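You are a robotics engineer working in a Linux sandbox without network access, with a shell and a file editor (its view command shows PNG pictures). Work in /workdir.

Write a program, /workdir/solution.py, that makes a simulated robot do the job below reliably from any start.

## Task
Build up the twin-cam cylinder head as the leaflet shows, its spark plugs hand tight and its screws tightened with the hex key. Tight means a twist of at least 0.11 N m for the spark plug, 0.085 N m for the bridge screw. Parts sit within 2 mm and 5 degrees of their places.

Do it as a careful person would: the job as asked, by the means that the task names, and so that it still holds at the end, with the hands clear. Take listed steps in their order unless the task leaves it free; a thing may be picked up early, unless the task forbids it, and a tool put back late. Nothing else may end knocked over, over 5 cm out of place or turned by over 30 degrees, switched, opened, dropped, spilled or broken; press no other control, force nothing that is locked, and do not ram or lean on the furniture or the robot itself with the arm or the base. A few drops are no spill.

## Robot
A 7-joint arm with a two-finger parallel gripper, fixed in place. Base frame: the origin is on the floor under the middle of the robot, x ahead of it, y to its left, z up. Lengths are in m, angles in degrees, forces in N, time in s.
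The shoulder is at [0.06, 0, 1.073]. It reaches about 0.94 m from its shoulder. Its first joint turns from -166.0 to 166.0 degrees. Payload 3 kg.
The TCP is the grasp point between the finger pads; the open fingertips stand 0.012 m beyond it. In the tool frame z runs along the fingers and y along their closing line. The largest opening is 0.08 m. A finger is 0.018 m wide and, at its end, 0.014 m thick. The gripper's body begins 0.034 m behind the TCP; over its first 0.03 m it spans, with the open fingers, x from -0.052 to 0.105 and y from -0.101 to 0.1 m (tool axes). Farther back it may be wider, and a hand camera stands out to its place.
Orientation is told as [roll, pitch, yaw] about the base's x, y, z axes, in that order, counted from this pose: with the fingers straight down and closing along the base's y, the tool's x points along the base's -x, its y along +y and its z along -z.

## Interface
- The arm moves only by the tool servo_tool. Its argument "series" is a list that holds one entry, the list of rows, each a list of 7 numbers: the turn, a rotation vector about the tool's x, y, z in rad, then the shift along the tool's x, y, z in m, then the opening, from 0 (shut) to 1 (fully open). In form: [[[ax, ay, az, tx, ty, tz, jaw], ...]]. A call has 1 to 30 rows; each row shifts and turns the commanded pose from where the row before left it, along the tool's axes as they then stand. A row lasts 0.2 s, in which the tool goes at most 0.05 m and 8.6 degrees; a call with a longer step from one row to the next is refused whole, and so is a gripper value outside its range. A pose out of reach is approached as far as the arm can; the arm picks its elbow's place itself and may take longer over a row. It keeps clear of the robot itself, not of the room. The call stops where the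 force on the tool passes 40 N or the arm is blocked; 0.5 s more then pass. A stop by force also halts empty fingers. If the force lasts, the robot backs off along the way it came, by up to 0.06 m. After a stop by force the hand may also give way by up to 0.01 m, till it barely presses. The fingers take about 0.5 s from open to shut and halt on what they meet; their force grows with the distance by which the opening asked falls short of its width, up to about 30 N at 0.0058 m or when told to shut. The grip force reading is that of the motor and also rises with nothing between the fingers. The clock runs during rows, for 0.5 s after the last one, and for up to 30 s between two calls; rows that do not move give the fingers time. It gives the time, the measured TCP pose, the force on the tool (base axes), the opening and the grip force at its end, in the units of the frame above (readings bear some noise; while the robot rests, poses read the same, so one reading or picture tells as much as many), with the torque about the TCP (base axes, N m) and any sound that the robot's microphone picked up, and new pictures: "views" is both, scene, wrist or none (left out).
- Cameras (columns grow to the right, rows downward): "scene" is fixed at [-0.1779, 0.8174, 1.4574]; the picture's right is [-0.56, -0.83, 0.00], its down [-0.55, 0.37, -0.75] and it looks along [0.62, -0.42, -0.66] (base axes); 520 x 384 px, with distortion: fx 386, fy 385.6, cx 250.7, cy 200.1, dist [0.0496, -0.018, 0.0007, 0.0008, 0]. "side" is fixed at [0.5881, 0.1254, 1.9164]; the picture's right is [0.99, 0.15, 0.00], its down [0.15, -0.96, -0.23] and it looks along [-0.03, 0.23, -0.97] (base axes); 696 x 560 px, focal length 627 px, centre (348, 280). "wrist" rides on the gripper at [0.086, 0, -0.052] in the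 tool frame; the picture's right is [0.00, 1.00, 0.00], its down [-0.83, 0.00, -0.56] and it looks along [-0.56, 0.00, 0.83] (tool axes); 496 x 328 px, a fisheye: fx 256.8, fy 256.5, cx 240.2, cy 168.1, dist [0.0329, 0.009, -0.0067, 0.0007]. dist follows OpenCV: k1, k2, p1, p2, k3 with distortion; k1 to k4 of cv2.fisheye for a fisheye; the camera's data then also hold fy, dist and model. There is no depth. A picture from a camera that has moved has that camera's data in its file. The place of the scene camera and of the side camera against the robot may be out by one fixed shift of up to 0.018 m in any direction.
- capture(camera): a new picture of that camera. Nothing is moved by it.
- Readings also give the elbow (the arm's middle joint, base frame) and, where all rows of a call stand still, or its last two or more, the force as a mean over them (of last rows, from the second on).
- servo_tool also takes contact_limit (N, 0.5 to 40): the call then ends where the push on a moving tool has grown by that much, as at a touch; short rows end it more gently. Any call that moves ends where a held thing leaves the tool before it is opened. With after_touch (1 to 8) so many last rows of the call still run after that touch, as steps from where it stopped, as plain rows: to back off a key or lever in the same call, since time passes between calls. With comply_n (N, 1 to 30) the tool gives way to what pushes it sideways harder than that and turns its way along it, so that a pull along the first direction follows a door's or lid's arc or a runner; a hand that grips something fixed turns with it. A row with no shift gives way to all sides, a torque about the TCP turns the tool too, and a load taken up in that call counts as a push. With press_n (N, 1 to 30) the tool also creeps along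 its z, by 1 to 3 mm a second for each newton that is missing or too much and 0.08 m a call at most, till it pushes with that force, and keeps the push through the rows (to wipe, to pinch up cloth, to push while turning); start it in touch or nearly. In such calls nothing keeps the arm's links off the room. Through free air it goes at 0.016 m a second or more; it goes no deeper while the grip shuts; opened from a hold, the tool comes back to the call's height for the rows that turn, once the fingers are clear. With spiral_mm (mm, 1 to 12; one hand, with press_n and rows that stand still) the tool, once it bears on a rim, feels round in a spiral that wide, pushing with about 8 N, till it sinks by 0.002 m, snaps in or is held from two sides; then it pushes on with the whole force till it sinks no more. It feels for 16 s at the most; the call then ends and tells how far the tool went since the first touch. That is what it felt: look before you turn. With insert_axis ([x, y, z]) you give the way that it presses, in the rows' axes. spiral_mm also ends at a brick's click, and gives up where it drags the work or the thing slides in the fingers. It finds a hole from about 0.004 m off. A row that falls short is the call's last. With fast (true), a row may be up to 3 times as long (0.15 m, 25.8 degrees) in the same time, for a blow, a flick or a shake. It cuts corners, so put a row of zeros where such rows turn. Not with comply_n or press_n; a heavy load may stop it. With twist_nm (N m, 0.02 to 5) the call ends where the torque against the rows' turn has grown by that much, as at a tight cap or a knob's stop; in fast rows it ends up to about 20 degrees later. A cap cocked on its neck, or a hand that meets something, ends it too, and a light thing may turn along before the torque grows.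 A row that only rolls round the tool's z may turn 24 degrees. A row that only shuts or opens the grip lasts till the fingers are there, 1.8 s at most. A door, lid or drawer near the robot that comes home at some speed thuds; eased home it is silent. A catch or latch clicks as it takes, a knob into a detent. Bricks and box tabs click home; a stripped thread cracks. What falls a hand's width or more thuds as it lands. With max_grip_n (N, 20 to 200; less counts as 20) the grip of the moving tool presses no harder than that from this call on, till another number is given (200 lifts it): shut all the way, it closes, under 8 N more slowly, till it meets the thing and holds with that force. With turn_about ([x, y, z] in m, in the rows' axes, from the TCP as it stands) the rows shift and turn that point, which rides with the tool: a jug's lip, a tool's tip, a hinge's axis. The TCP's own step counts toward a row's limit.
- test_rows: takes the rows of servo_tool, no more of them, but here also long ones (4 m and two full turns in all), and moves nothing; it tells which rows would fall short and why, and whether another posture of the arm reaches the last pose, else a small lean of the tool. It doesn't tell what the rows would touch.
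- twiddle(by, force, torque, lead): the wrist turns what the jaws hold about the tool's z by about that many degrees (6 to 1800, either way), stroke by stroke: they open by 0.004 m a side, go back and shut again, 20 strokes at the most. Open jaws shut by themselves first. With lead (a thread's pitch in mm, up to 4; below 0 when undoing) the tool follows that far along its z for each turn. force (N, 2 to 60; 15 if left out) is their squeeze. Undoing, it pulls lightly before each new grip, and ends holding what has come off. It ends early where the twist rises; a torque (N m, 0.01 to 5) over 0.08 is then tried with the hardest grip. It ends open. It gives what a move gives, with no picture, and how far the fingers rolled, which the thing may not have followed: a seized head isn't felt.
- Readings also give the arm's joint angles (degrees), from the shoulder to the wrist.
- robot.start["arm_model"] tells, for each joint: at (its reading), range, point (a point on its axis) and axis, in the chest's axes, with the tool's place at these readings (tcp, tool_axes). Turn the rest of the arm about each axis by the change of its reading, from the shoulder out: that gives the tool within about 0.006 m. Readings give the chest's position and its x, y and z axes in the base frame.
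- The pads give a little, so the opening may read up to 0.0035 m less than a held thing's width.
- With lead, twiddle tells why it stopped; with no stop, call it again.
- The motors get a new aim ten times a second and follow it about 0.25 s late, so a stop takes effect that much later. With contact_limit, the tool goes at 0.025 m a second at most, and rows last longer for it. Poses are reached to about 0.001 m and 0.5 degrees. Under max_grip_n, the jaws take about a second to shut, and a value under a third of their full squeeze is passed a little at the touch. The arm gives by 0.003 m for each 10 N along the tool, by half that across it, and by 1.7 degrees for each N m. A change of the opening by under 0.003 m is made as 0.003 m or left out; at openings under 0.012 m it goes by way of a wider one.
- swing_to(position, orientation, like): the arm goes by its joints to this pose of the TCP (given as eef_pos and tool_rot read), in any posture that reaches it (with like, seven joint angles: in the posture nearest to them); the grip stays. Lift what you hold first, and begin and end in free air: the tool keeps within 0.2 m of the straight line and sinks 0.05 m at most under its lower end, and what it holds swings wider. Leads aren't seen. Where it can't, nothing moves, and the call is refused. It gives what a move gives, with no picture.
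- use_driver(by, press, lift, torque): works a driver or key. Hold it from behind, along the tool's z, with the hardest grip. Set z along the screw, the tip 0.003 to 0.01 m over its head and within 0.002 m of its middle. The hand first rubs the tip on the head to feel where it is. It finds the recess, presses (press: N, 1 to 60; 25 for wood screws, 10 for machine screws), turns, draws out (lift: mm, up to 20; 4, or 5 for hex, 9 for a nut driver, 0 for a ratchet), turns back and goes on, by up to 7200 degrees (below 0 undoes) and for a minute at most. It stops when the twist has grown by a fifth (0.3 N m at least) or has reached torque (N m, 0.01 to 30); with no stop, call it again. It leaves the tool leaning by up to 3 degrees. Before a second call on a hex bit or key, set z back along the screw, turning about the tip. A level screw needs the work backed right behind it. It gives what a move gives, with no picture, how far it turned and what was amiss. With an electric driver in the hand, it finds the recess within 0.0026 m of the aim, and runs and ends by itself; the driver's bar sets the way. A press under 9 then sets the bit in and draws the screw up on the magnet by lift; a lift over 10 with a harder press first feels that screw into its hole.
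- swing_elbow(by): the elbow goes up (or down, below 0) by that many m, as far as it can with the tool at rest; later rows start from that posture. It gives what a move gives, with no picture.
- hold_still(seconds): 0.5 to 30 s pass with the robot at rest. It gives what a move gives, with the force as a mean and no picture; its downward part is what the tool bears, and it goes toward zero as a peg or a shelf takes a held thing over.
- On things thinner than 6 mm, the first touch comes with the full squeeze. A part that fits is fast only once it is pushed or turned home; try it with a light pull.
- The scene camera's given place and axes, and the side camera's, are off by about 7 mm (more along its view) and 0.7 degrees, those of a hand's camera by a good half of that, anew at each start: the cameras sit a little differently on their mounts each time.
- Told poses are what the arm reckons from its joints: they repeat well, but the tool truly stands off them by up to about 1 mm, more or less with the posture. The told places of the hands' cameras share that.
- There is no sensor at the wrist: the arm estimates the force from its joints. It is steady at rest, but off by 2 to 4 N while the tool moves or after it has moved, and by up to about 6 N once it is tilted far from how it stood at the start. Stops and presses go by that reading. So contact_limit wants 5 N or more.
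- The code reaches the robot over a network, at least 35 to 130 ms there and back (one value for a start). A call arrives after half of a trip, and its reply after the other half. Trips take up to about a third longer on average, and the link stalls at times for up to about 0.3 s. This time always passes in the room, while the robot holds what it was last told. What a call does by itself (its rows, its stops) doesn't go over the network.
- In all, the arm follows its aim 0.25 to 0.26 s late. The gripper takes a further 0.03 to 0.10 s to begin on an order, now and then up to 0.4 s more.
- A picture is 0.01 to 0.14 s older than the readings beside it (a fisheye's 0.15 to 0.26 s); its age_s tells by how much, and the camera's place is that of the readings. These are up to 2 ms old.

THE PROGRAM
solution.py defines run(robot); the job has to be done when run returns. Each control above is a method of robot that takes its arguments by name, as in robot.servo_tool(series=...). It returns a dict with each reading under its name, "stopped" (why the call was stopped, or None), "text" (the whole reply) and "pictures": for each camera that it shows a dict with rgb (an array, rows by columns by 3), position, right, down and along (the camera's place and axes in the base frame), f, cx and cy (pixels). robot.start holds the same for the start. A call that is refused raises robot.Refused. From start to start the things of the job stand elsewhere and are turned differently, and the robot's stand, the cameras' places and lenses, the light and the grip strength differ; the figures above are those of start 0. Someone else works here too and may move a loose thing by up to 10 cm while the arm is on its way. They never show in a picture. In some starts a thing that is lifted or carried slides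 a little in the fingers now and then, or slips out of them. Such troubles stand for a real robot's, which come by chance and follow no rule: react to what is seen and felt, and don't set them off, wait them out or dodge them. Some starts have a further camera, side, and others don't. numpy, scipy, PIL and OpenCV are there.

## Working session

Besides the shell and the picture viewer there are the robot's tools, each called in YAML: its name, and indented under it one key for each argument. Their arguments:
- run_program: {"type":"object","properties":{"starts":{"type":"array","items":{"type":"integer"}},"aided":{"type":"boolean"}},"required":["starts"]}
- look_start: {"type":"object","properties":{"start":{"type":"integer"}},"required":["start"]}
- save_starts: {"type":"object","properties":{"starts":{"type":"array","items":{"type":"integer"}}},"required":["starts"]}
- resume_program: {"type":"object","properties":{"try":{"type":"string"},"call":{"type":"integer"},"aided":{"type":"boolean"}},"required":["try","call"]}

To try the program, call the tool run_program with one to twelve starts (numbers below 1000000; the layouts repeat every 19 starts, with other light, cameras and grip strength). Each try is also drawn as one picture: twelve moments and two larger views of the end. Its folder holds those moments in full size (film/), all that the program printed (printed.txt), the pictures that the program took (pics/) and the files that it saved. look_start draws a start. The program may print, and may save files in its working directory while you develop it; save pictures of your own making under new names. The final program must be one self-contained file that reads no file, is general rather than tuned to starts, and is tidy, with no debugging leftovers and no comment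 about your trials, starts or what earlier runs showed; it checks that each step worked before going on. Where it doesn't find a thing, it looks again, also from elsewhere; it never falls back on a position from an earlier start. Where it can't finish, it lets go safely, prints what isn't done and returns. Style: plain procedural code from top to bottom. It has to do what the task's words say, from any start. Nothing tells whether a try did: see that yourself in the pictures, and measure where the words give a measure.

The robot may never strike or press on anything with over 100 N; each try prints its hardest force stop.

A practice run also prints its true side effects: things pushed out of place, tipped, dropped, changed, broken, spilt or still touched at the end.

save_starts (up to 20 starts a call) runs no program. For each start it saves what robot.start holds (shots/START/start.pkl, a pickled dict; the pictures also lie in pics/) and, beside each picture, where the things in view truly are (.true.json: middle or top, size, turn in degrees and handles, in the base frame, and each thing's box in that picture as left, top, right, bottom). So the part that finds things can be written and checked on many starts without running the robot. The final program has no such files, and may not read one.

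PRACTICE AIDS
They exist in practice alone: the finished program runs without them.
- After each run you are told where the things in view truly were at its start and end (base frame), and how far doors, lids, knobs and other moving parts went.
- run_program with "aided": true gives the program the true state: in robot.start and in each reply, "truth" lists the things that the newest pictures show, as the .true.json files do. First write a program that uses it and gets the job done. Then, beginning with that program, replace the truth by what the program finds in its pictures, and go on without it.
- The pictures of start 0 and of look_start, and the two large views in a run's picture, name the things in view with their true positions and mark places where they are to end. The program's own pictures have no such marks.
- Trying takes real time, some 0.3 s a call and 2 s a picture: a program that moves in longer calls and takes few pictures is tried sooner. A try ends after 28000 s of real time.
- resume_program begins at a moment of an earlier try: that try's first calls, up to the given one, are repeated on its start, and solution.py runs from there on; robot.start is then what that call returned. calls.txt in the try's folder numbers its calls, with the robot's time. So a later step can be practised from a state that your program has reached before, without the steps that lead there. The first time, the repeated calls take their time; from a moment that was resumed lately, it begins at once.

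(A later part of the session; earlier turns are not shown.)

```bash
cd /workdir; cat src/70_handle*
```

```text
# ---------------------------------------------------------------- taking and putting

# Things that hold the key or a camshaft: where that then stands in their frames, and how deep it has gone in.
HOSTS = {'stand': ([(0, 0, 0.112)], 0.030), 'block': ([(-0.095, 0, 0.111), (-0.035, 0, 0.111)], 0.011),
         'rack': ([(0, -0.04, 0.036), (0, 0.04, 0.036)], 0.011)}


def hosts(kind):
    return of_kind('rack') if kind in CAMS else of_kind('block') + of_kind('stand') if kind == 'key' else []


def has_slipped():
    return arm['load'] is not None and arm['opening'] < arm['width'] - 0.003


def check_grip():
    if has_slipped():
        raise Trouble('the %s has slipped out of the fingers' % arm['load']['kind'])


def way_out(tool, way=Z):
    """The way along which open fingers come and go; a rolled hand keeps square to their closing line."""
    roll = tool[2, 1]
    return way if abs(roll) < 0.08 else (Z - roll * tool[:3, 1]) / (1 - roll ** 2)


def stand_off(tools, way):
    """The poses from which open fingers come in along a way to these poses of the tool."""
    terrain, points = relief(0.004), np.vstack([fingers(0.08), PALM])
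    lifts = np.full(len(tools), 0.045)
    for _ in range(20):
        poses = np.array([shift(lift * way_out(tool, way)) @ tool for lift, tool in zip(lifts, tools)])
        lifts += 0.005 * (headroom(terrain, poses, points) < 0.008)
    return poses


def approach(thing, tool, opening, way=Z):
    """Look at a thing from above, and bring the fingers down to it. Gives False if it is not just where it was thought to be."""
    kind, before, above = thing['kind'], thing['pose'], stand_off([tool], way)[0] @ inverse(tool)
    arm['aim'], way = tool, way_out(tool, way)
    travel(above @ tool)
    cam = look()
    if refit([cam], thing, reaches=(10, 6, 4, 2)) < 0.45:
        arm['failed'].append(tool)
        thing['pose'] = before
        find_again(thing)
        return False
    off, askew = apart(before, thing['pose'])
    if off > 0.002 or askew > 4:
        return False
    tool = thing['pose'] @ inverse(before) @ tool
    make_room(tool)
    set_jaws(opening)
    move(shift(-0.006 * way) @ above @ tool)
    if lower(tool) > 0.003:
        rise(0.04, way)
        look_round(tool[:3, 3])
        raise Trouble('the fingers met something on the way to the %s' % kind)
    return True


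def grasp(thing, number):
    """Shut the fingers on a thing. They centre it and set it square, but do not shift it along the pads."""
    grip = GRIPS[thing['kind']][number]
    nominal = inverse(grip['pose'])
    seen = min(inverse(arm['pose']) @ likenesses(thing['kind'], thing['pose']), key=lambda pose: np.abs(pose - nominal).sum())
    error = seen @ grip['pose']
    set_jaws(0)
    if arm['opening'] < 0.003 or not (grip['use'] > FIT or abs(arm['opening'] + 0.0008 - grip['width']) < 0.002):
        set_jaws(grip['opening'])
        rise(0.04, way_out(arm['pose']))
        find_again(thing)
        raise Trouble('the fingers did not get hold of the %s' % thing['kind'])
    held = shift(error[0, 3], 0, error[2, 3]) @ turn(Y, np.degrees(error[0, 2])) @ nominal
    arm.update(load=thing, grip=grip, number=number, held=held, width=arm['opening'])


def seeming_shift(cam, kind, a, b):
    """How far apart, in m across the line of sight, two poses of a thing are."""
    sights = [apply(pose, corners_of(kind)) - cam['pose'][:3, 3] for pose in (a, b)]
    return (np.radians(angle(*sights)) * np.linalg.norm(sights[0], axis=1)).mean()


def gauge(cam):
    """See how the load sits in the fingers, in which it may have slid or turned. Tells how far it has moved there."""
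    cam, thing = mount_camera(dict(cam)), arm['load']
    pose = cam['tool'] @ arm['held']
    outline = outline_among(thing, pose)
    marks = outline(apply(inverse(pose), cam['pose'][:3, 3]))
    slides = np.mgrid[-3:10.1:0.8, -9:9.1:1.5, -10:10.1:1].reshape(3, -1).T
    poses = np.array([shift(0, 0, -down / 1000) @ cam['tool'] @ shift(along / 1000, 0, 0) @ turn(Y, tilt) @ arm['held']
                      for down, along, tilt in slides])
    strength = edge_strength(cam, marks, poses)
    crosswise, far = abs(marks[:, 3:6] @ arm['held'][1, :3]) > 0.7, apply(arm['held'], marks[:, :3])[:, 2] > 0.06
    scores = sum(strength[:, group].mean(1) for group in (crosswise & far, crosswise & ~far, ~crosswise) if group.any())
    best = poses[np.argmax(scores / (scores.max() + 1e-6) - np.abs(slides) @ [0.006, 0.01, 0.008])]
    seen, share = fit_pose([cam], outline, best, (0.001, 0.0003, 0.001, 0.5, 1, 0.5), (4, 2.5, 2), cam['tool'])
    moved = seeming_shift(cam, thing['kind'], pose, seen)
    if share > 0.4 and (moved > 0.003 or thing['kind'] == 'key'):
        arm['held'] = inverse(cam['tool']) @ seen
        return moved
    return 0.0


def gauge_key(tool):
    """See how the key sits in the fingers, near a pose of the tool, at a place where the bare bench lies behind its tip."""
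    poses = np.array([shift(offset) @ tool for offset in sorted(grid(0.24, 0.24, 0.02).reshape(-1, 3), key=np.linalg.norm)])
    tip, terrain = apply(arm['held'], TIP), relief(0.02)
    sight = tip - room['mount'][:3, 3]
    behind = tip + np.linspace(0, (room['bench'] - apply(tool, tip)[2]) / (tool[2, :3] @ sight), 30)[:, None] * sight
    good = (headroom(terrain, poses, behind) > -0.001) & (headroom(terrain, poses, hand_points()) > 0.005)
    good &= inward(poses[:, :3, 3] + tool[:3, :3] @ behind[-1]) > 0
    good[good] = solve_joints(poses[good])[1]
    travel(poses[good.argmax()])
    gauge(look())


def let_go():
    """Open the fingers a little, and draw them off."""
    thing = arm['load']
    thing['pose'] = upright(thing['kind'], arm['pose'] @ arm['held'])
    arm['load'] = None
    set_jaws(max(arm['grip']['opening'], arm['opening'] + 2 * PLAY))
    rise(0.04, way_out(arm['pose']))


def aimed(tool):
    """A tool pose that was planned for the grip as it should be, set right for the grip as it is."""
    return tool @ inverse(arm['grip']['pose']) @ inverse(arm['held'])


def set_down(tool):
    """Put the load down on the bench, and see how it has come to lie."""
    thing, arm['aim'] = arm['load'], tool
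    travel(shift(0, 0, 0.03) @ tool)
    make_room(tool)
    lower(shift(0, 0, 0.0005) @ tool)
    let_go()
    find_again(thing)


def insert(tool, depth, host=None):
    """Lower the load into a hole or a bearing, which guides it over the last stretch of this depth, and let go of it there."""
    kind, arm['aim'] = arm['load']['kind'], tool
    hover = shift(0, 0, depth + (0.045 if kind in CAMS else 0.028))
    if kind == 'key':
        gauge_key(hover @ tool)
    travel(hover @ aimed(tool))
    cam = look()
    if host:
        before = host['pose']
        if refit([cam], host) < 0.4:
            find_again(host)
            raise Trouble('the %s is not where it was' % host['kind'])
        tool = host['pose'] @ inverse(before) @ tool
    if kind in RODS + ('bridge',) and gauge(cam):
        raise Trouble('the %s has slid in the fingers' % kind)
    goal = aimed(tool)
    make_room(goal)
    settle(shift(0, 0, depth + 0.006) @ goal)
    if lower(goal) > 0.002:
        push_down(10, **{} if kind in CAMS else dict(spiral_mm=4))
    check_grip()
    if arm['pose'][2, 3] > goal[2, 3] + depth - 0.003:
        rise(depth + 0.02)
        raise Trouble('the %s does not go into its place' % kind)
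    let_go()


def stow(tool):
    """Put the key into its stand or the block, or a camshaft into the rack, whichever the tool's pose is meant for."""
    thing = arm['load']
    kind, place = thing['kind'], (tool @ inverse(arm['grip']['pose']))[:2, 3]
    host = min(hosts(kind), key=lambda host: np.linalg.norm(host['pose'][:2, 3] - place) / size_of(host['kind']))
    insert(tool, HOSTS[host['kind']][1], host)
    if locate(pictures_of(middle_of(kind, thing['pose']), 0.22, 3), thing) < 0.45:
        find_again(thing)
        raise Trouble('the %s has not stayed in the %s' % (kind, host['kind']))


# ---------------------------------------------------------------- choosing grips and stopovers

SPOTS = grid(0.65, 0.35, 0.005) - DECK * Z      # places on the bench, in the head's frame


def inward(points):
    """How far points lie inside the part of the bench over which things were found spread."""
    spots = apply(inverse(room['head']), points)[..., :2]
    return np.minimum(spots - room['spread'].min(0), room['spread'].max(0) - spots).min(-1)


def gaps(thing, height):
    """For each spot, how far it is to any other thing that is higher than this."""
    level, to_map = relief(0, thing)
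    cells = tuple((apply(to_map @ room['head'], SPOTS)[..., :2] * 1000).astype(int).transpose(2, 0, 1))
    return cv2.distanceTransform(np.uint8(level <= height), cv2.DIST_L2, 3)[cells] / 1000


def worth(thing):
    """How well each spot suits a thing that is to be taken from there: clear of others, and in easy reach."""
    places, half = apply(room['head'], SPOTS), size_of(thing['kind']) / 2
    return (np.minimum(gaps(thing, 0.001) / (half + 0.05), 1) + np.minimum(gaps(thing, 0.06) / (half + 0.15), 1)
            + np.minimum(inward(places) / (half + 0.04), 1) - ((radius(places) - 0.6) / 0.3) ** 2)


def stopovers(thing):
    """Poses in which a thing can be left on the way, to be taken anew. A camshaft would roll on the bench."""
    kind, poses = thing['kind'], []
    if hosts(kind):
        turns = ([turn(Z, yaw) @ turn(X, roll) for yaw in (0, 180) for roll in range(0, 360, 18)] if kind in CAMS
                 else [turn(Z, yaw) for yaw in range(0, 180, 15)])
        poses = np.array([host['pose'] @ shift(spot) @ way for host in hosts(kind) for spot in HOSTS[host['kind']][0] for way in turns])
        return poses[headroom(relief(0, thing), poses, surface_of(kind)) > (-0.004 if kind in CAMS else -0.04)]
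    value, rests = worth(thing), STOCK[kind][1][kind in CAMS:]
    terrain, points = relief(0.012, thing), apply(rests[0], surface_of(kind)) * [1, 1, 0]
    for _ in range(2 if kind in TAPPETS else 4):
        spot = SPOTS[np.unravel_index(value.argmax(), value.shape)]
        value[np.linalg.norm(SPOTS - spot, axis=2) < 0.12] = -np.inf
        for yaw in range(0, 360, 90 if kind in TAPPETS else 30):
            place = room['head'] @ shift(spot) @ turn(Z, yaw)
            if inward(apply(place, points)).min() > 0 and headroom(terrain, place[None], points)[0] > -0.001:
                poses += [place @ rest for rest in rests]
    return poses


def by_stopovers(thing, to_go):
    """For each grip, the cost of reaching the goal by way of stopovers, and the tool's pose at the first of them."""
    kind, maps, tables = thing['kind'], surroundings(thing), []
    for pose in stopovers(thing):
        costs, tools = grip_costs(kind, pose, (FIT, CARRY), maps)
        tables.append((costs, costs, tools))
        for tilt in (-22, 22) if kind in TAPPETS else ():       # let go of aslant, a tappet settles by itself
            aslant = shift(0, 0, 0.0047) @ pose @ shift(0, 0, 0.012) @ turn(Y, tilt) @ shift(0, 0, -0.012)
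            tables.append((costs + 4, *grip_costs(kind, aslant, (CARRY,), maps)))
    if not tables:
        raise Trouble('there is no room to put the %s down' % kind)
    takes, puts, tools = (np.array(part) for part in zip(*tables))
    onward = to_go
    for _ in range(5):
        total = puts + 5 + (takes + onward).min(1, keepdims=True)
        onward = np.minimum(to_go, total.min(0))
    return total.min(0), tools[total.argmin(0), np.arange(len(to_go))]


def stop_over(tool):
    if hosts(arm['load']['kind']):
        stow(tool)
    else:
        set_down(tool)


def put_aside(to_go=None):
    """Leave the load at a stopover, which suits what is to follow if that is known."""
    thing = arm['load']
    costs, tools = by_stopovers(thing, np.zeros(len(GRIPS[thing['kind']])) if to_go is None else to_go)
    if np.isinf(costs[arm['number']]):
        raise Trouble('there is no room to put the %s down' % thing['kind'])
    stop_over(tools[arm['number']])


def outward(thing):
    """The slope on which the hand leans away from the nearest side of the head."""
    x, y, _ = apply(inverse(room['head']), middle_of(thing['kind'], thing['pose']))
    return (0.8 * np.sign(x), 0) if abs(x) - 0.02 > abs(y) else (0, 0.8 * np.sign(y))


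def best_pick(candidates, to_go):
    """The cheapest way to take one of these things, given what each grip costs from there on."""
    best = dict(cost=np.inf)
    for aslant in (False, True):
        for thing in candidates:
            slope = outward(thing) if aslant else (0, 0)
            way = room['head'][:3, :3] @ (*slope, 1)
            costs, tools = grip_costs(thing['kind'], thing['pose'], (FIT, CARRY), surroundings(thing, slope), np.isfinite(to_go))
            some = np.flatnonzero(np.isfinite(costs))
            if aslant and len(some):
                costs[some[~solve_joints(stand_off(tools[some], way))[1]]] = np.inf
            n = np.argmin(costs + to_go)
            if costs[n] + to_go[n] < best['cost']:
                best = dict(cost=costs[n] + to_go[n], thing=thing, number=n, tool=tools[n], way=way)
        if np.isfinite(best['cost']):
            break
    return best


def pick_up(plan):
    thing = plan['thing']
    if not approach(thing, plan['tool'], GRIPS[thing['kind']][plan['number']]['opening'], plan['way']):
        return False
    grasp(thing, plan['number'])
    rise(0.045 if thing['kind'] == 'key' else 0.025, plan['way'])
    check_grip()
    return True


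def on_head(thing):
    return middle_of(thing['kind'], thing['pose'])[2] > room['head'][2, 3] - 0.01 and thing['kind'] != 'key'


def fetch(kind, goal, uses=(FIT,), wanted=True):
    """Get a loose thing into a grip that suits a goal, by way of better places if need be. Gives the tool's pose at the goal."""
    for _ in range(20):
        if arm['load'] and arm['load']['kind'] != kind:
            put_aside()
        strays = [thing for thing in loose(kind) if on_head(thing)][:1]
        to_go, ends = grip_costs(kind, goal, uses, surroundings(strays[0] if strays else None), wanted)
        if np.isinf(to_go.min()):
            raise Trouble('the hand does not get to the place of the %s' % kind)
        if arm['load']:
            if np.isfinite(to_go[arm['number']]):
                return ends[arm['number']]
            put_aside(to_go)
            continue
        candidates = strays or loose(kind)
        plan = best_pick([thing for thing in candidates if kind in CAMS or not strays and (kind not in RODS or lies_flat(thing))], to_go)
        if plan['cost'] >= to_go.min() + 7:
            via, stops = by_stopovers(candidates[0], to_go)
            detour = best_pick(candidates, via)
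            if detour['cost'] < plan['cost']:
                if pick_up(detour):
                    stop_over(stops[detour['number']])
                continue
            if np.isinf(plan['cost']):
                dislodge(candidates, np.minimum(via, to_go) - to_go.min())
                continue
        if pick_up(plan):
            return ends[plan['number']]
    raise Trouble('no %s could be taken' % kind)
```

```bash
cd /workdir; cat src/75_drag* src/80_job*
```

```text
# ---------------------------------------------------------------- things that cannot be lifted where they lie

def plan_drag(thing, to_go):
    """The first of up to three straight drags with the fingers that bring a thing to where it can be lifted."""
    kind, maps, points = thing['kind'], surroundings(thing), surface_of(thing['kind'])
    spacing = (0.015, 0.0055) if kind in RODS else (0.02, 0.02)         # what rolls is dragged nearly along its axis
    moves = [(a, b) for a in (-1, 0, 1) for b in (-1, 0, 1) if a or b and kind not in RODS]
    axes = turn(Z, heading(thing['pose'][:3, 2 if kind in RODS else 0]))[:3, :2] * spacing
    firm = relief(0.001, thing, kinds=set(SHAPES) - set(ROUND))         # small parts may be pushed aside, at a cost
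    least = min(headroom(firm, thing['pose'][None], points)[0], 0) - 0.001
    lifting = np.where([grip['use'] <= CARRY for grip in GRIPS[kind]], to_go, np.inf)
    own, tools = grip_costs(kind, thing['pose'], (FIT, CARRY, DRAG, PRESS), maps)
    costs, reached = {(0, 0): own}, {(0, 0): dict(cost=0)}
    for _ in range(3):
        lifts = []
        for cell, before in list(reached.items()):
            for a, b in moves:
                along = costs[cell]
                for n in range(1, 9):
                    last, end = (cell[0] + (n - 1) * a, cell[1] + (n - 1) * b), (cell[0] + n * a, cell[1] + n * b)
                    if end not in costs:
                        pose = shift(axes @ end) @ thing['pose']
                        free, clear = (headroom(terrain, pose[None], points)[0] > least for terrain in (firm, maps[1]))
                        free &= inward(middle_of(kind, pose)) > -0.005
                        costs[end] = grip_costs(kind, pose, (FIT, CARRY, DRAG, PRESS), maps, free)[0] + (0 if clear else 12)
                    along = np.maximum(along, costs[end])
                    if np.isinf(along.min()):
                        break
                    plan = dict(thing=thing, grip=GRIPS[kind][along.argmin()], tool=tools[along.argmin()], step=shift(axes @ end))
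                    plan = {**plan, **before, 'cost': before['cost'] + 6 + along.min() + 0.3 * n}
                    if plan['cost'] < reached.setdefault(end, plan)['cost']:
                        reached[end] = plan
                    lifts.append(dict(plan, cost=plan['cost'] + (costs[end] + lifting).min() + 4 * np.isinf(costs[last] + lifting).all()))
        best = min(lifts, key=lambda plan: plan['cost'], default=dict(cost=np.inf))
        if np.isfinite(best['cost']):
            break
    return best


def drag(plan):
    thing, grip = plan['thing'], plan['grip']
    if not approach(thing, plan['tool'], grip['opening']):
        return
    start = arm['pose']
    if grip['use'] == PRESS:
        push_down(8, still(3) + rows_along([plan['step'] @ start], 0.006))
    else:
        set_jaws(0)
        send(rows_along([shift(0, 0, 0.002) @ plan['step'] @ start], 0.005), contact_limit=20)
        set_jaws(grip['opening'])
    thing['pose'] = shift(*(arm['pose'] - start)[:2, 3], 0) @ thing['pose']
    arm['failed'].append(start)
    rise(0.04, way_out(start))
    find_again(thing)


def carried_over(value, toll):
    """For each spot, the best of these values less the tolls on the way to it."""
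    for n in range(160):
        value = np.maximum(value, cv2.dilate(value, cv2.getStructuringElement((cv2.MORPH_CROSS, cv2.MORPH_RECT)[n % 2], (3, 3))) - toll)
    return value


def prospects(thing, to_go):
    """As a function of places: how easily a thing can be slid from there to a spot where the hand can take it."""
    kind, maps, places, gap = thing['kind'], surroundings(thing), apply(room['head'], SPOTS), gaps(thing, 0.001)
    rest = max(STOCK[kind][1][kind in CAMS:], key=lambda rest: rest[2, :3] @ thing['pose'][2, :3])
    flat = turn(Z, heading((thing['pose'] @ inverse(rest))[:3, 0])) @ rest
    toll = 0.005 * (3 + 3 * (gap < 0.03) + 8 * (gap < 0.013) + 22 * (gap < 0.006) + 30 * (gap == 0)
                    + 600 * np.clip(radius(places) - 0.87, 0, 1) + 30 * (inward(places) < 0))
    away = np.linalg.norm((places - middle_of(kind, thing['pose']))[..., :2], axis=2)
    ease, value = carried_over(-9.0 * (away > 0.005), toll), np.full(gap.shape, -8.0)
    cells = 6 * np.argwhere(((inward(places) > 0.02) & (away > 0.04))[::6, ::6])
    for cell in sorted(map(tuple, cells), key=lambda cell: -ease[cell]):
        if ease[cell] < (value + ease).max():
            break
        pose = shift(places[cell]) @ flat
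        if headroom(maps[8], pose[None], surface_of(kind))[0] > -0.003:
            value[cell] = max(-8, -0.05 * (grip_costs(kind, pose, (FIT, CARRY), maps)[0] + to_go).min())
    value = np.float32(carried_over(value, toll) + 9)
    return lambda places: sample(value, (apply(inverse(room['head']), places) - SPOTS[0, 0])[..., :2] / 0.005)


def shaft_is_clear(tips, turns, among):
    """Whether the key's shaft is clear of these things, for rows of places of its tip and a turn of the key for each row."""
    ring = np.array([(*point, 0.1) for point in [(0, 0), *circle(0.0036, 6)]])
    origins = tips[:, :, None] + (ring @ turns.transpose(0, 2, 1))[:, None]
    clear = np.ones(tips.shape[:2], bool)
    for thing in among:
        if np.linalg.norm(thing['pose'][:3, 3] - tips[0, 0]) < 0.14 + size_of(thing['kind']) / 2:
            ways = -turns[:, None, None, :, 2] @ thing['pose'][:3, :3]
            clear &= cast(SHAPES[thing['kind']], apply(inverse(thing['pose']), origins), ways)[0].min(2) > 0.1
    return clear


def pushed_ends(thing, tips):
    """Where the two ends of a thing are, step by step, as the key's tip goes along each of these level paths."""
    outline = apply(thing['pose'], corners_of(thing['kind']))[:, :2]
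    middle, size, yaw = cv2.minAreaRect(np.float32(outline))
    along = turn(Z, yaw + 90 * (size[1] > size[0]))[:2, 0] * (max(size) / 2 - 0.35 * min(size))
    ends, trail, step = np.tile([middle - along, middle + along], (len(tips), 1, 1)), [], tips[:, 1] - tips[:, 0]
    for tip in tips.transpose(1, 0, 2):
        axis = ends[:, 1] - ends[:, 0]
        at = np.clip(((tip - ends[:, 0]) * axis).sum(1) / (axis ** 2).sum(1), 0, 1)[:, None]
        away = ends[:, 0] + at * axis - tip
        depth = np.maximum(0, 0.35 * min(size) + 0.0026 - np.linalg.norm(away, axis=1, keepdims=True))
        rub = step - unit(away) * (step * unit(away)).sum(1, keepdims=True)
        push = unit(away) * depth + unit(rub) * np.minimum(np.linalg.norm(rub, axis=1, keepdims=True), 0.4 * depth)
        ends = ends + push[:, None] * (np.stack([1 - at, at], 1) / ((1 - at) ** 2 + at ** 2)[:, None])
        ends = ends.mean(1, keepdims=True) + unit(ends[:, 1:] - ends[:, :1]) * np.linalg.norm(along) * [[-1], [1]]
        trail.append(ends)
    return np.stack(trail, 1)


def plan_stroke(thing, value, held):
    """The best way to push a thing a little toward a better place with the tip of the key, which is held in this way."""
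    kind, maps, best = thing['kind'], surroundings(of_kind('key')[0]), dict(gain=0.003)
    middle, others = middle_of(kind, thing['pose']), [other for other in things if other is not thing and other['kind'] != 'key']
    ways, reach = circle(1, 24), size_of(kind) / 2
    offsets, lengths = np.linspace(-reach, reach, 17), np.arange(-reach - 0.01, 0.03, 0.002)
    paths = (middle[:2] + ways[:, None, None] * lengths[:, None] + (ways[:, ::-1] * [-1, 1])[:, None, None] * offsets[:, None, None]).reshape(-1, len(lengths), 2)
    ends = np.pad(pushed_ends(thing, paths), [(0, 0)] * 3 + [(0, 1)])
    values = (0.5 * value(ends.mean(2)) + 0.5 * value(ends).mean(2)).reshape(len(ways), len(offsets), -1)
    gains = minimum_filter1d(values - values[..., :1], 3, axis=1).reshape(len(paths), -1)
    paths = np.pad(paths, [(0, 0), (0, 0), (0, 1)], constant_values=apply(thing['pose'], corners_of(kind))[:, 2].min() + 0.0015)
    turns = np.array([(turn(Z, azimuth(middle) + yaw) @ turn(Y, lean))[:3, :3]
                      for lean in (0, 10, 20, 30, 42) for yaw in range(0, 360, 45 if lean else 360)])
    spins = np.array([turn(Z, spin) @ shift(-TIP) @ inverse(held) for spin in range(0, 360, 30)])
    for i in np.argsort(-gains.max(1)):
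        if gains[i].max() < 1.2 * best['gain']:
            break
        tips = paths[i] + 0.0026 * np.hypot(turns[:, 0, 2], turns[:, 1, 2])[:, None, None] * Z
        free, off_it, strokes = shaft_is_clear(tips, turns, others), shaft_is_clear(tips, turns, [thing]), []
        for n in range(len(turns)):
            first = off_it[n].argmin() - 2
            room_for = np.append(free[n, first:], False).argmin()
            if first >= 0 and room_for > 3 and gains[i, first:first + room_for].max() > 1.2 * best['gain']:
                last = first + gains[i, first:first + room_for].argmax()
                strokes += [(last, [frame(turns[n], tips[n, j]) @ spin for j in (first, last)]) for spin in spins]
        if strokes:
            tools = np.array([stroke[1] for stroke in strokes]).reshape(-1, 4, 4)
            costs = tool_costs(tools, np.full(len(tools), 0.0165), maps)
            costs[headroom(maps[4], tools, apply(held, SHAPES['key'][0]['corners'])) < 0.003] = np.inf
            nets = gains[i, [stroke[0] for stroke in strokes]] / (1 + costs.reshape(-1, 2).max(1) / 20)
            if nets.max() > best['gain']:
                last, tools = strokes[nets.argmax()]
                best = dict(gain=nets.max(), thing=thing, tools=tools, step=shift((ends[i, last] - ends[i, 0]).mean(0)))
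    return best


def best_stroke(kind, to_go, held):
    return max((plan_stroke(thing, prospects(thing, to_go), held) for thing in loose(kind)), key=lambda plan: plan['gain'])


def rake(kind, to_go):
    """Push a thing out with the key's tip, stroke by stroke, till the fingers can take it."""
    for grip in GRIPS['key'][:8:2]:
        if 'thing' in best_stroke(kind, to_go, inverse(grip['pose'])):
            break
    else:
        for thing in loose(kind):
            find_again(thing)
        raise Trouble('the %s lies where neither the hand nor the key gets at it' % kind)
    gauge_key(fetch('key', room['head'] @ shift(0, 0, 0.26), (FIT, CARRY), [other is grip for other in GRIPS['key']]))
    for _ in range(15):
        plan = best_stroke(kind, to_go, arm['held'])
        if 'thing' not in plan:
            break
        (start, end), thing, back = plan['tools'], plan['thing'], shift(0.03 * (plan['tools'][0] @ arm['held'])[:3, 2])
        arm['aim'] = start
        travel(back @ start)
        make_room(start)
        if lower(start) < 0.003:
            send(rows_along([end], 0.002), contact_limit=8)
            thing['pose'] = plan['step'] @ thing['pose']
        arm['failed'].append(start)
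        move(back @ arm['pose'])
        find_again(thing)
        if best_pick(loose(kind), to_go)['cost'] < 18:
            break
    put_aside()


def dislodge(candidates, to_go):
    plan = min((plan_drag(thing, to_go) for thing in candidates), key=lambda plan: plan['cost'])
    if np.isfinite(plan['cost']):
        drag(plan)
    elif candidates[0]['kind'] == 'key':
        raise Lost('the key lies where the hand cannot get at it')
    else:
        rake(candidates[0]['kind'], to_go)


# ---------------------------------------------------------------- the job

# In the leaflet's order: the kind, its seat in the head's frame, the height over the seat at which it is let go of,
# and how deep it has gone in by then.
PARTS = ([('plug', (x, 0, -0.012), 0.006, 0.006) for x in (-PLUG_X, PLUG_X)]
         + [('large tappet', (x, CAM_Y, -0.0146), 0.004, 0.0106) for x in BORE_X]
         + [('small tappet', (x, -CAM_Y, -0.0146), 0.004, 0.0106) for x in BORE_X]
         + [('inlet cam', (0, CAM_Y, WALL), 0, 0.011), ('exhaust cam', (0, -CAM_Y, WALL), 0, 0.011)]
         + [('bridge', (x, 0, WALL), 0, 0.0085) for x in (-WALL_X, WALL_X)]
         + [('screw', (x, y, 0.0207), 0.009, 0.0108) for x in (-WALL_X, WALL_X) for y in (-SCREW_Y, SCREW_Y)])
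DRIVEN = 0.0067         # how far the key's tip goes below the top of a loose screw as it drives that home


def recover():
    """After a mishap: look for what has been dropped, or put down what is held so that it is taken anew."""
    arm['failed'].append(arm['aim'])
    thing = arm['load']
    if has_slipped():
        thing['pose'], arm['load'] = arm['pose'] @ arm['held'], None
        set_jaws(arm['grip']['opening'])
        find_again(thing)
    elif thing and thing['kind'] != 'key':
        put_aside()


def persist(step, *arguments):
    for attempt in range(6):
        try:
            if attempt:
                recover()
            return step(*arguments)
        except Trouble as trouble:
            print('Trying again:', trouble)
    raise Lost('a step failed again and again')


def is_seated(thing, seat, views):
    """Whether a thing's pose, as these pictures gave it, is that of its seat."""
    kind = thing['kind']
    return (all(seeming_shift(view, kind, upright(kind, seat), thing['pose']) < 0.002 for view in views)
            and angle(seat[:3, 2], thing['pose'][:3, 2]) < (4 if kind in CAMS else 5.5))


def sits(thing, seat):
    """Whether a picture shows a thing in its seat."""
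    thing['pose'], cam = upright(thing['kind'], seat), look()
    return refit([cam], thing, 0.001, 1) > 0.4 and is_seated(thing, seat, [cam])


def second_look(thing, seat):
    """The same from several sides. If the thing is not in its seat, this finds where it is."""
    cams, tries = pictures_of(middle_of(thing['kind'], seat), 0.2, 3), []
    for height in (0, 0.005, 0.01):
        thing['pose'] = upright(thing['kind'], shift(0, 0, height) @ seat)
        refit(cams, thing, 0.003, 5, (9, 6, 4))
        if thing['kind'] in CAMS:
            fit_roll(cams, thing, range(-60, 61, 15))
        tries.append((refit(cams, thing, 0.001, 2), thing['pose']))
    share, thing['pose'] = max(tries, key=lambda item: item[0])
    if share < 0.4:
        find_again(thing)
    return share >= 0.4 and is_seated(thing, seat, cams)


def press_home(thing, seat):
    """Press a thing down with the shut fingertips; tells whether it then stands at its seat's height."""
    thing['pose'] = seat
    costs, tools = grip_costs(thing['kind'], seat, (PRESS,), surroundings(thing))
    tool = arm['aim'] = tools[costs.argmin()]
    travel(shift(0, 0, 0.04) @ tool)
    set_jaws(0)
    move(shift(0, 0, 0.02) @ tool)
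    high = lower(shift(0, 0, -0.003) @ tool, 8) - 0.003
    if high > 0.0015:
        push_down(22)
        high = arm['pose'][2, 3] - tool[2, 3]
    rise(0.04)
    return abs(high) < 0.0015


def tighten_plug(plug, seat):
    """Screw a plug in with the fingers; tells whether it has come tight at its seat's height."""
    top = posture(apply(seat, 0.064 * Z), 45)
    travel(shift(0, 0, 0.04) @ top)
    set_jaws(0.04)
    lower(top)
    for _ in range(6):
        stopped = call('twiddle', by=1800, force=15, torque=0.2, lead=1.25)['stopped']
        if stopped:
            break
    set_jaws(0.04)
    rise(0.05)
    return bool(stopped) and (sits(plug, seat) or second_look(plug, seat))


def place(kind, pose, depth):
    tool = fetch(kind, pose)
    thing = arm['load']
    insert(tool, depth)
    return thing


def roll_back(thing, seat):
    """Turn a camshaft that lies in its bearings till its lobes stand as they should."""
    to_go, ends = grip_costs(thing['kind'], seat, (FIT,), surroundings(thing))
    plan = best_pick([thing], to_go)
    if np.isfinite(plan['cost']) and approach(thing, plan['tool'], GRIPS[thing['kind']][plan['number']]['opening']):
        grasp(thing, plan['number'])
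        send(rows_along([shift(0, 0, 0.001) @ aimed(ends[plan['number']])]) + still())
        let_go()


def confirm(thing, seat):
    """Whether a part that has just been put in sits as it should."""
    if thing['kind'] not in CAMS:
        return (sits if thing['kind'] in RODS else press_home)(thing, seat) or second_look(thing, seat)
    for _ in range(3):
        if second_look(thing, seat):
            return True
        if not any(thing is other for other in things) or apart(thing['pose'], seat)[0] > 0.002:
            break
        roll_back(thing, seat)
    return False


def install(kind, seat, drop, depth):
    """Fit a part of this kind, anew if it does not come to sit as it should."""
    for _ in range(4):
        thing = persist(place, kind, shift(0, 0, drop) @ seat, depth)
        if persist(confirm, thing, shift(0, 0, drop if kind == 'plug' else 0) @ seat):
            break
    else:
        raise Lost('the %s does not come to sit in its place' % kind)
    if kind == 'plug':
        thing['tight'] = any(persist(tighten_plug, thing, seat) for _ in range(2))
    forget(thing)
    things.append(dict(thing, pose=seat, fitted=True))


def hold_key(screw):
    """Get the key into the hand so that it sits straight there."""
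    for _ in range(3):
        fetch('key', room['head'] @ shift(0, -SCREW_Y, 0.18))
        gauge_key(posture(apply(screw['pose'], 0.168 * Z), 90))
        off, askew = apart(arm['held'], inverse(arm['grip']['pose']))
        if off < 0.007 and askew < 3.5:
            return
        put_aside()
    raise Trouble('the key does not sit straight in the fingers')


def tighten_screw(screw, spin):
    """Drive a screw home with the key; tells whether it has come tight, with the tip where it belongs."""
    hold_key(screw)
    top, tip = apply(screw['pose'], 0.0306 * Z), apply(arm['held'], TIP)
    tools = [posture(top + 0.0065 * Z, spin, lean) @ shift(-tip) for lean in np.arange(0, 5, 0.25)]
    stretches = np.linalg.norm(chain(solve_joints(tools)[0])[2][:, 5] - SHOULDER, axis=1)
    tool = arm['aim'] = tools[np.argmin(np.maximum(stretches, STRETCH))]       # it leans only as much as the reach calls for
    travel(shift(0, 0, 0.01) @ tool)
    settle(tool)
    for _ in range(8):
        stopped = call('use_driver', by=3600, press=10, lift=5, torque=0.25)['stopped']
        if stopped or has_slipped():
            break
        if angle(arm['pose'][:3, 2], tool[:3, 2]) > 1.5:
            pivot = apply(arm['pose'], tip)
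            send(rows_along([shift(pivot) @ swing(arm['pose'][:3, 2], tool[:3, 2]) @ shift(-pivot) @ arm['pose']]))
    end = arm['pose']       # on its way out the key is rocked about its shaft, so that it does not stick
    send(rows_along([end @ turn(Z, -0.5 - 2 * (n % 2)) @ shift(0, 0, -0.0012 * n) for n in range(1, 16)]))
    check_grip()
    miss = apply(end, tip) - (top - DRIVEN * Z)
    return 'twist' in (stopped or '') and np.linalg.norm(miss[:2]) < 0.0045 and -0.005 < miss[2] < 0.003


def return_key():
    stand = loose('stand')[0]['pose']
    stow(fetch('key', shift(apply(stand, HOSTS['stand'][0][0])) @ turn(Z, room['key yaw']), (FIT, CARRY)))


def prepare():
    persist(find_head)
    persist(take_stock, FIRST_ROWS)
    if missing():
        persist(take_stock, SECOND_ROWS)
    room['key yaw'] = heading(loose('key')[0]['pose'][:3, 0])
    room['spread'] = apply(inverse(room['head']), [middle_of(thing['kind'], thing['pose']) for thing in things])[:, :2]


def fitted(kind):
    return [thing for thing in of_kind(kind) if thing['fitted']]


def build():
    for kind, spot, drop, depth in PARTS:
        seat = room['head'] @ shift(spot)
        if not any(apart(thing['pose'], seat)[0] < 0.005 for thing in fitted(kind)):
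            install(kind, seat, drop, depth)
    for spin in 2 * (135, 60, 170, 100, 25):        # where the key misses a recess, it comes back turned another way
        for screw in fitted('screw'):
            screw['tight'] = screw.get('tight') or persist(tighten_screw, screw, spin)
    persist(return_key)
    room['key back'] = True


def wind_up():
    """Put down whatever is still in the hand, and take the hand clear."""
    if arm['load'] and not has_slipped():
        put_aside()
    if 'head' in room:
        travel(posture(apply(room['head'], (0, -0.1, 0.25)), 0))


def report():
    for kind in dict.fromkeys(part[0] for part in PARTS):
        short = STOCK[kind][0] - len(fitted(kind))
        slack = sum(not thing.get('tight') for thing in fitted(kind)) if kind in RODS else 0
        if short or slack:
            print('Not done: %s, %d not fitted and %d not known to be tight' % (kind, short, slack))
    if not room.get('key back'):
        print('Not done: the key is not known to be back in its stand')


def run(robot):
    start_up(robot)
    try:
        prepare()
        build()
    except (Lost, Trouble) as reason:
        print('Stopped:', reason)
    try:
        persist(wind_up)
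    except Lost:
        if arm['load']:
            lower(shift(0, 0, room['bench'] - arm['pose'][2, 3]) @ arm['pose'])
            let_go()
    report()
```

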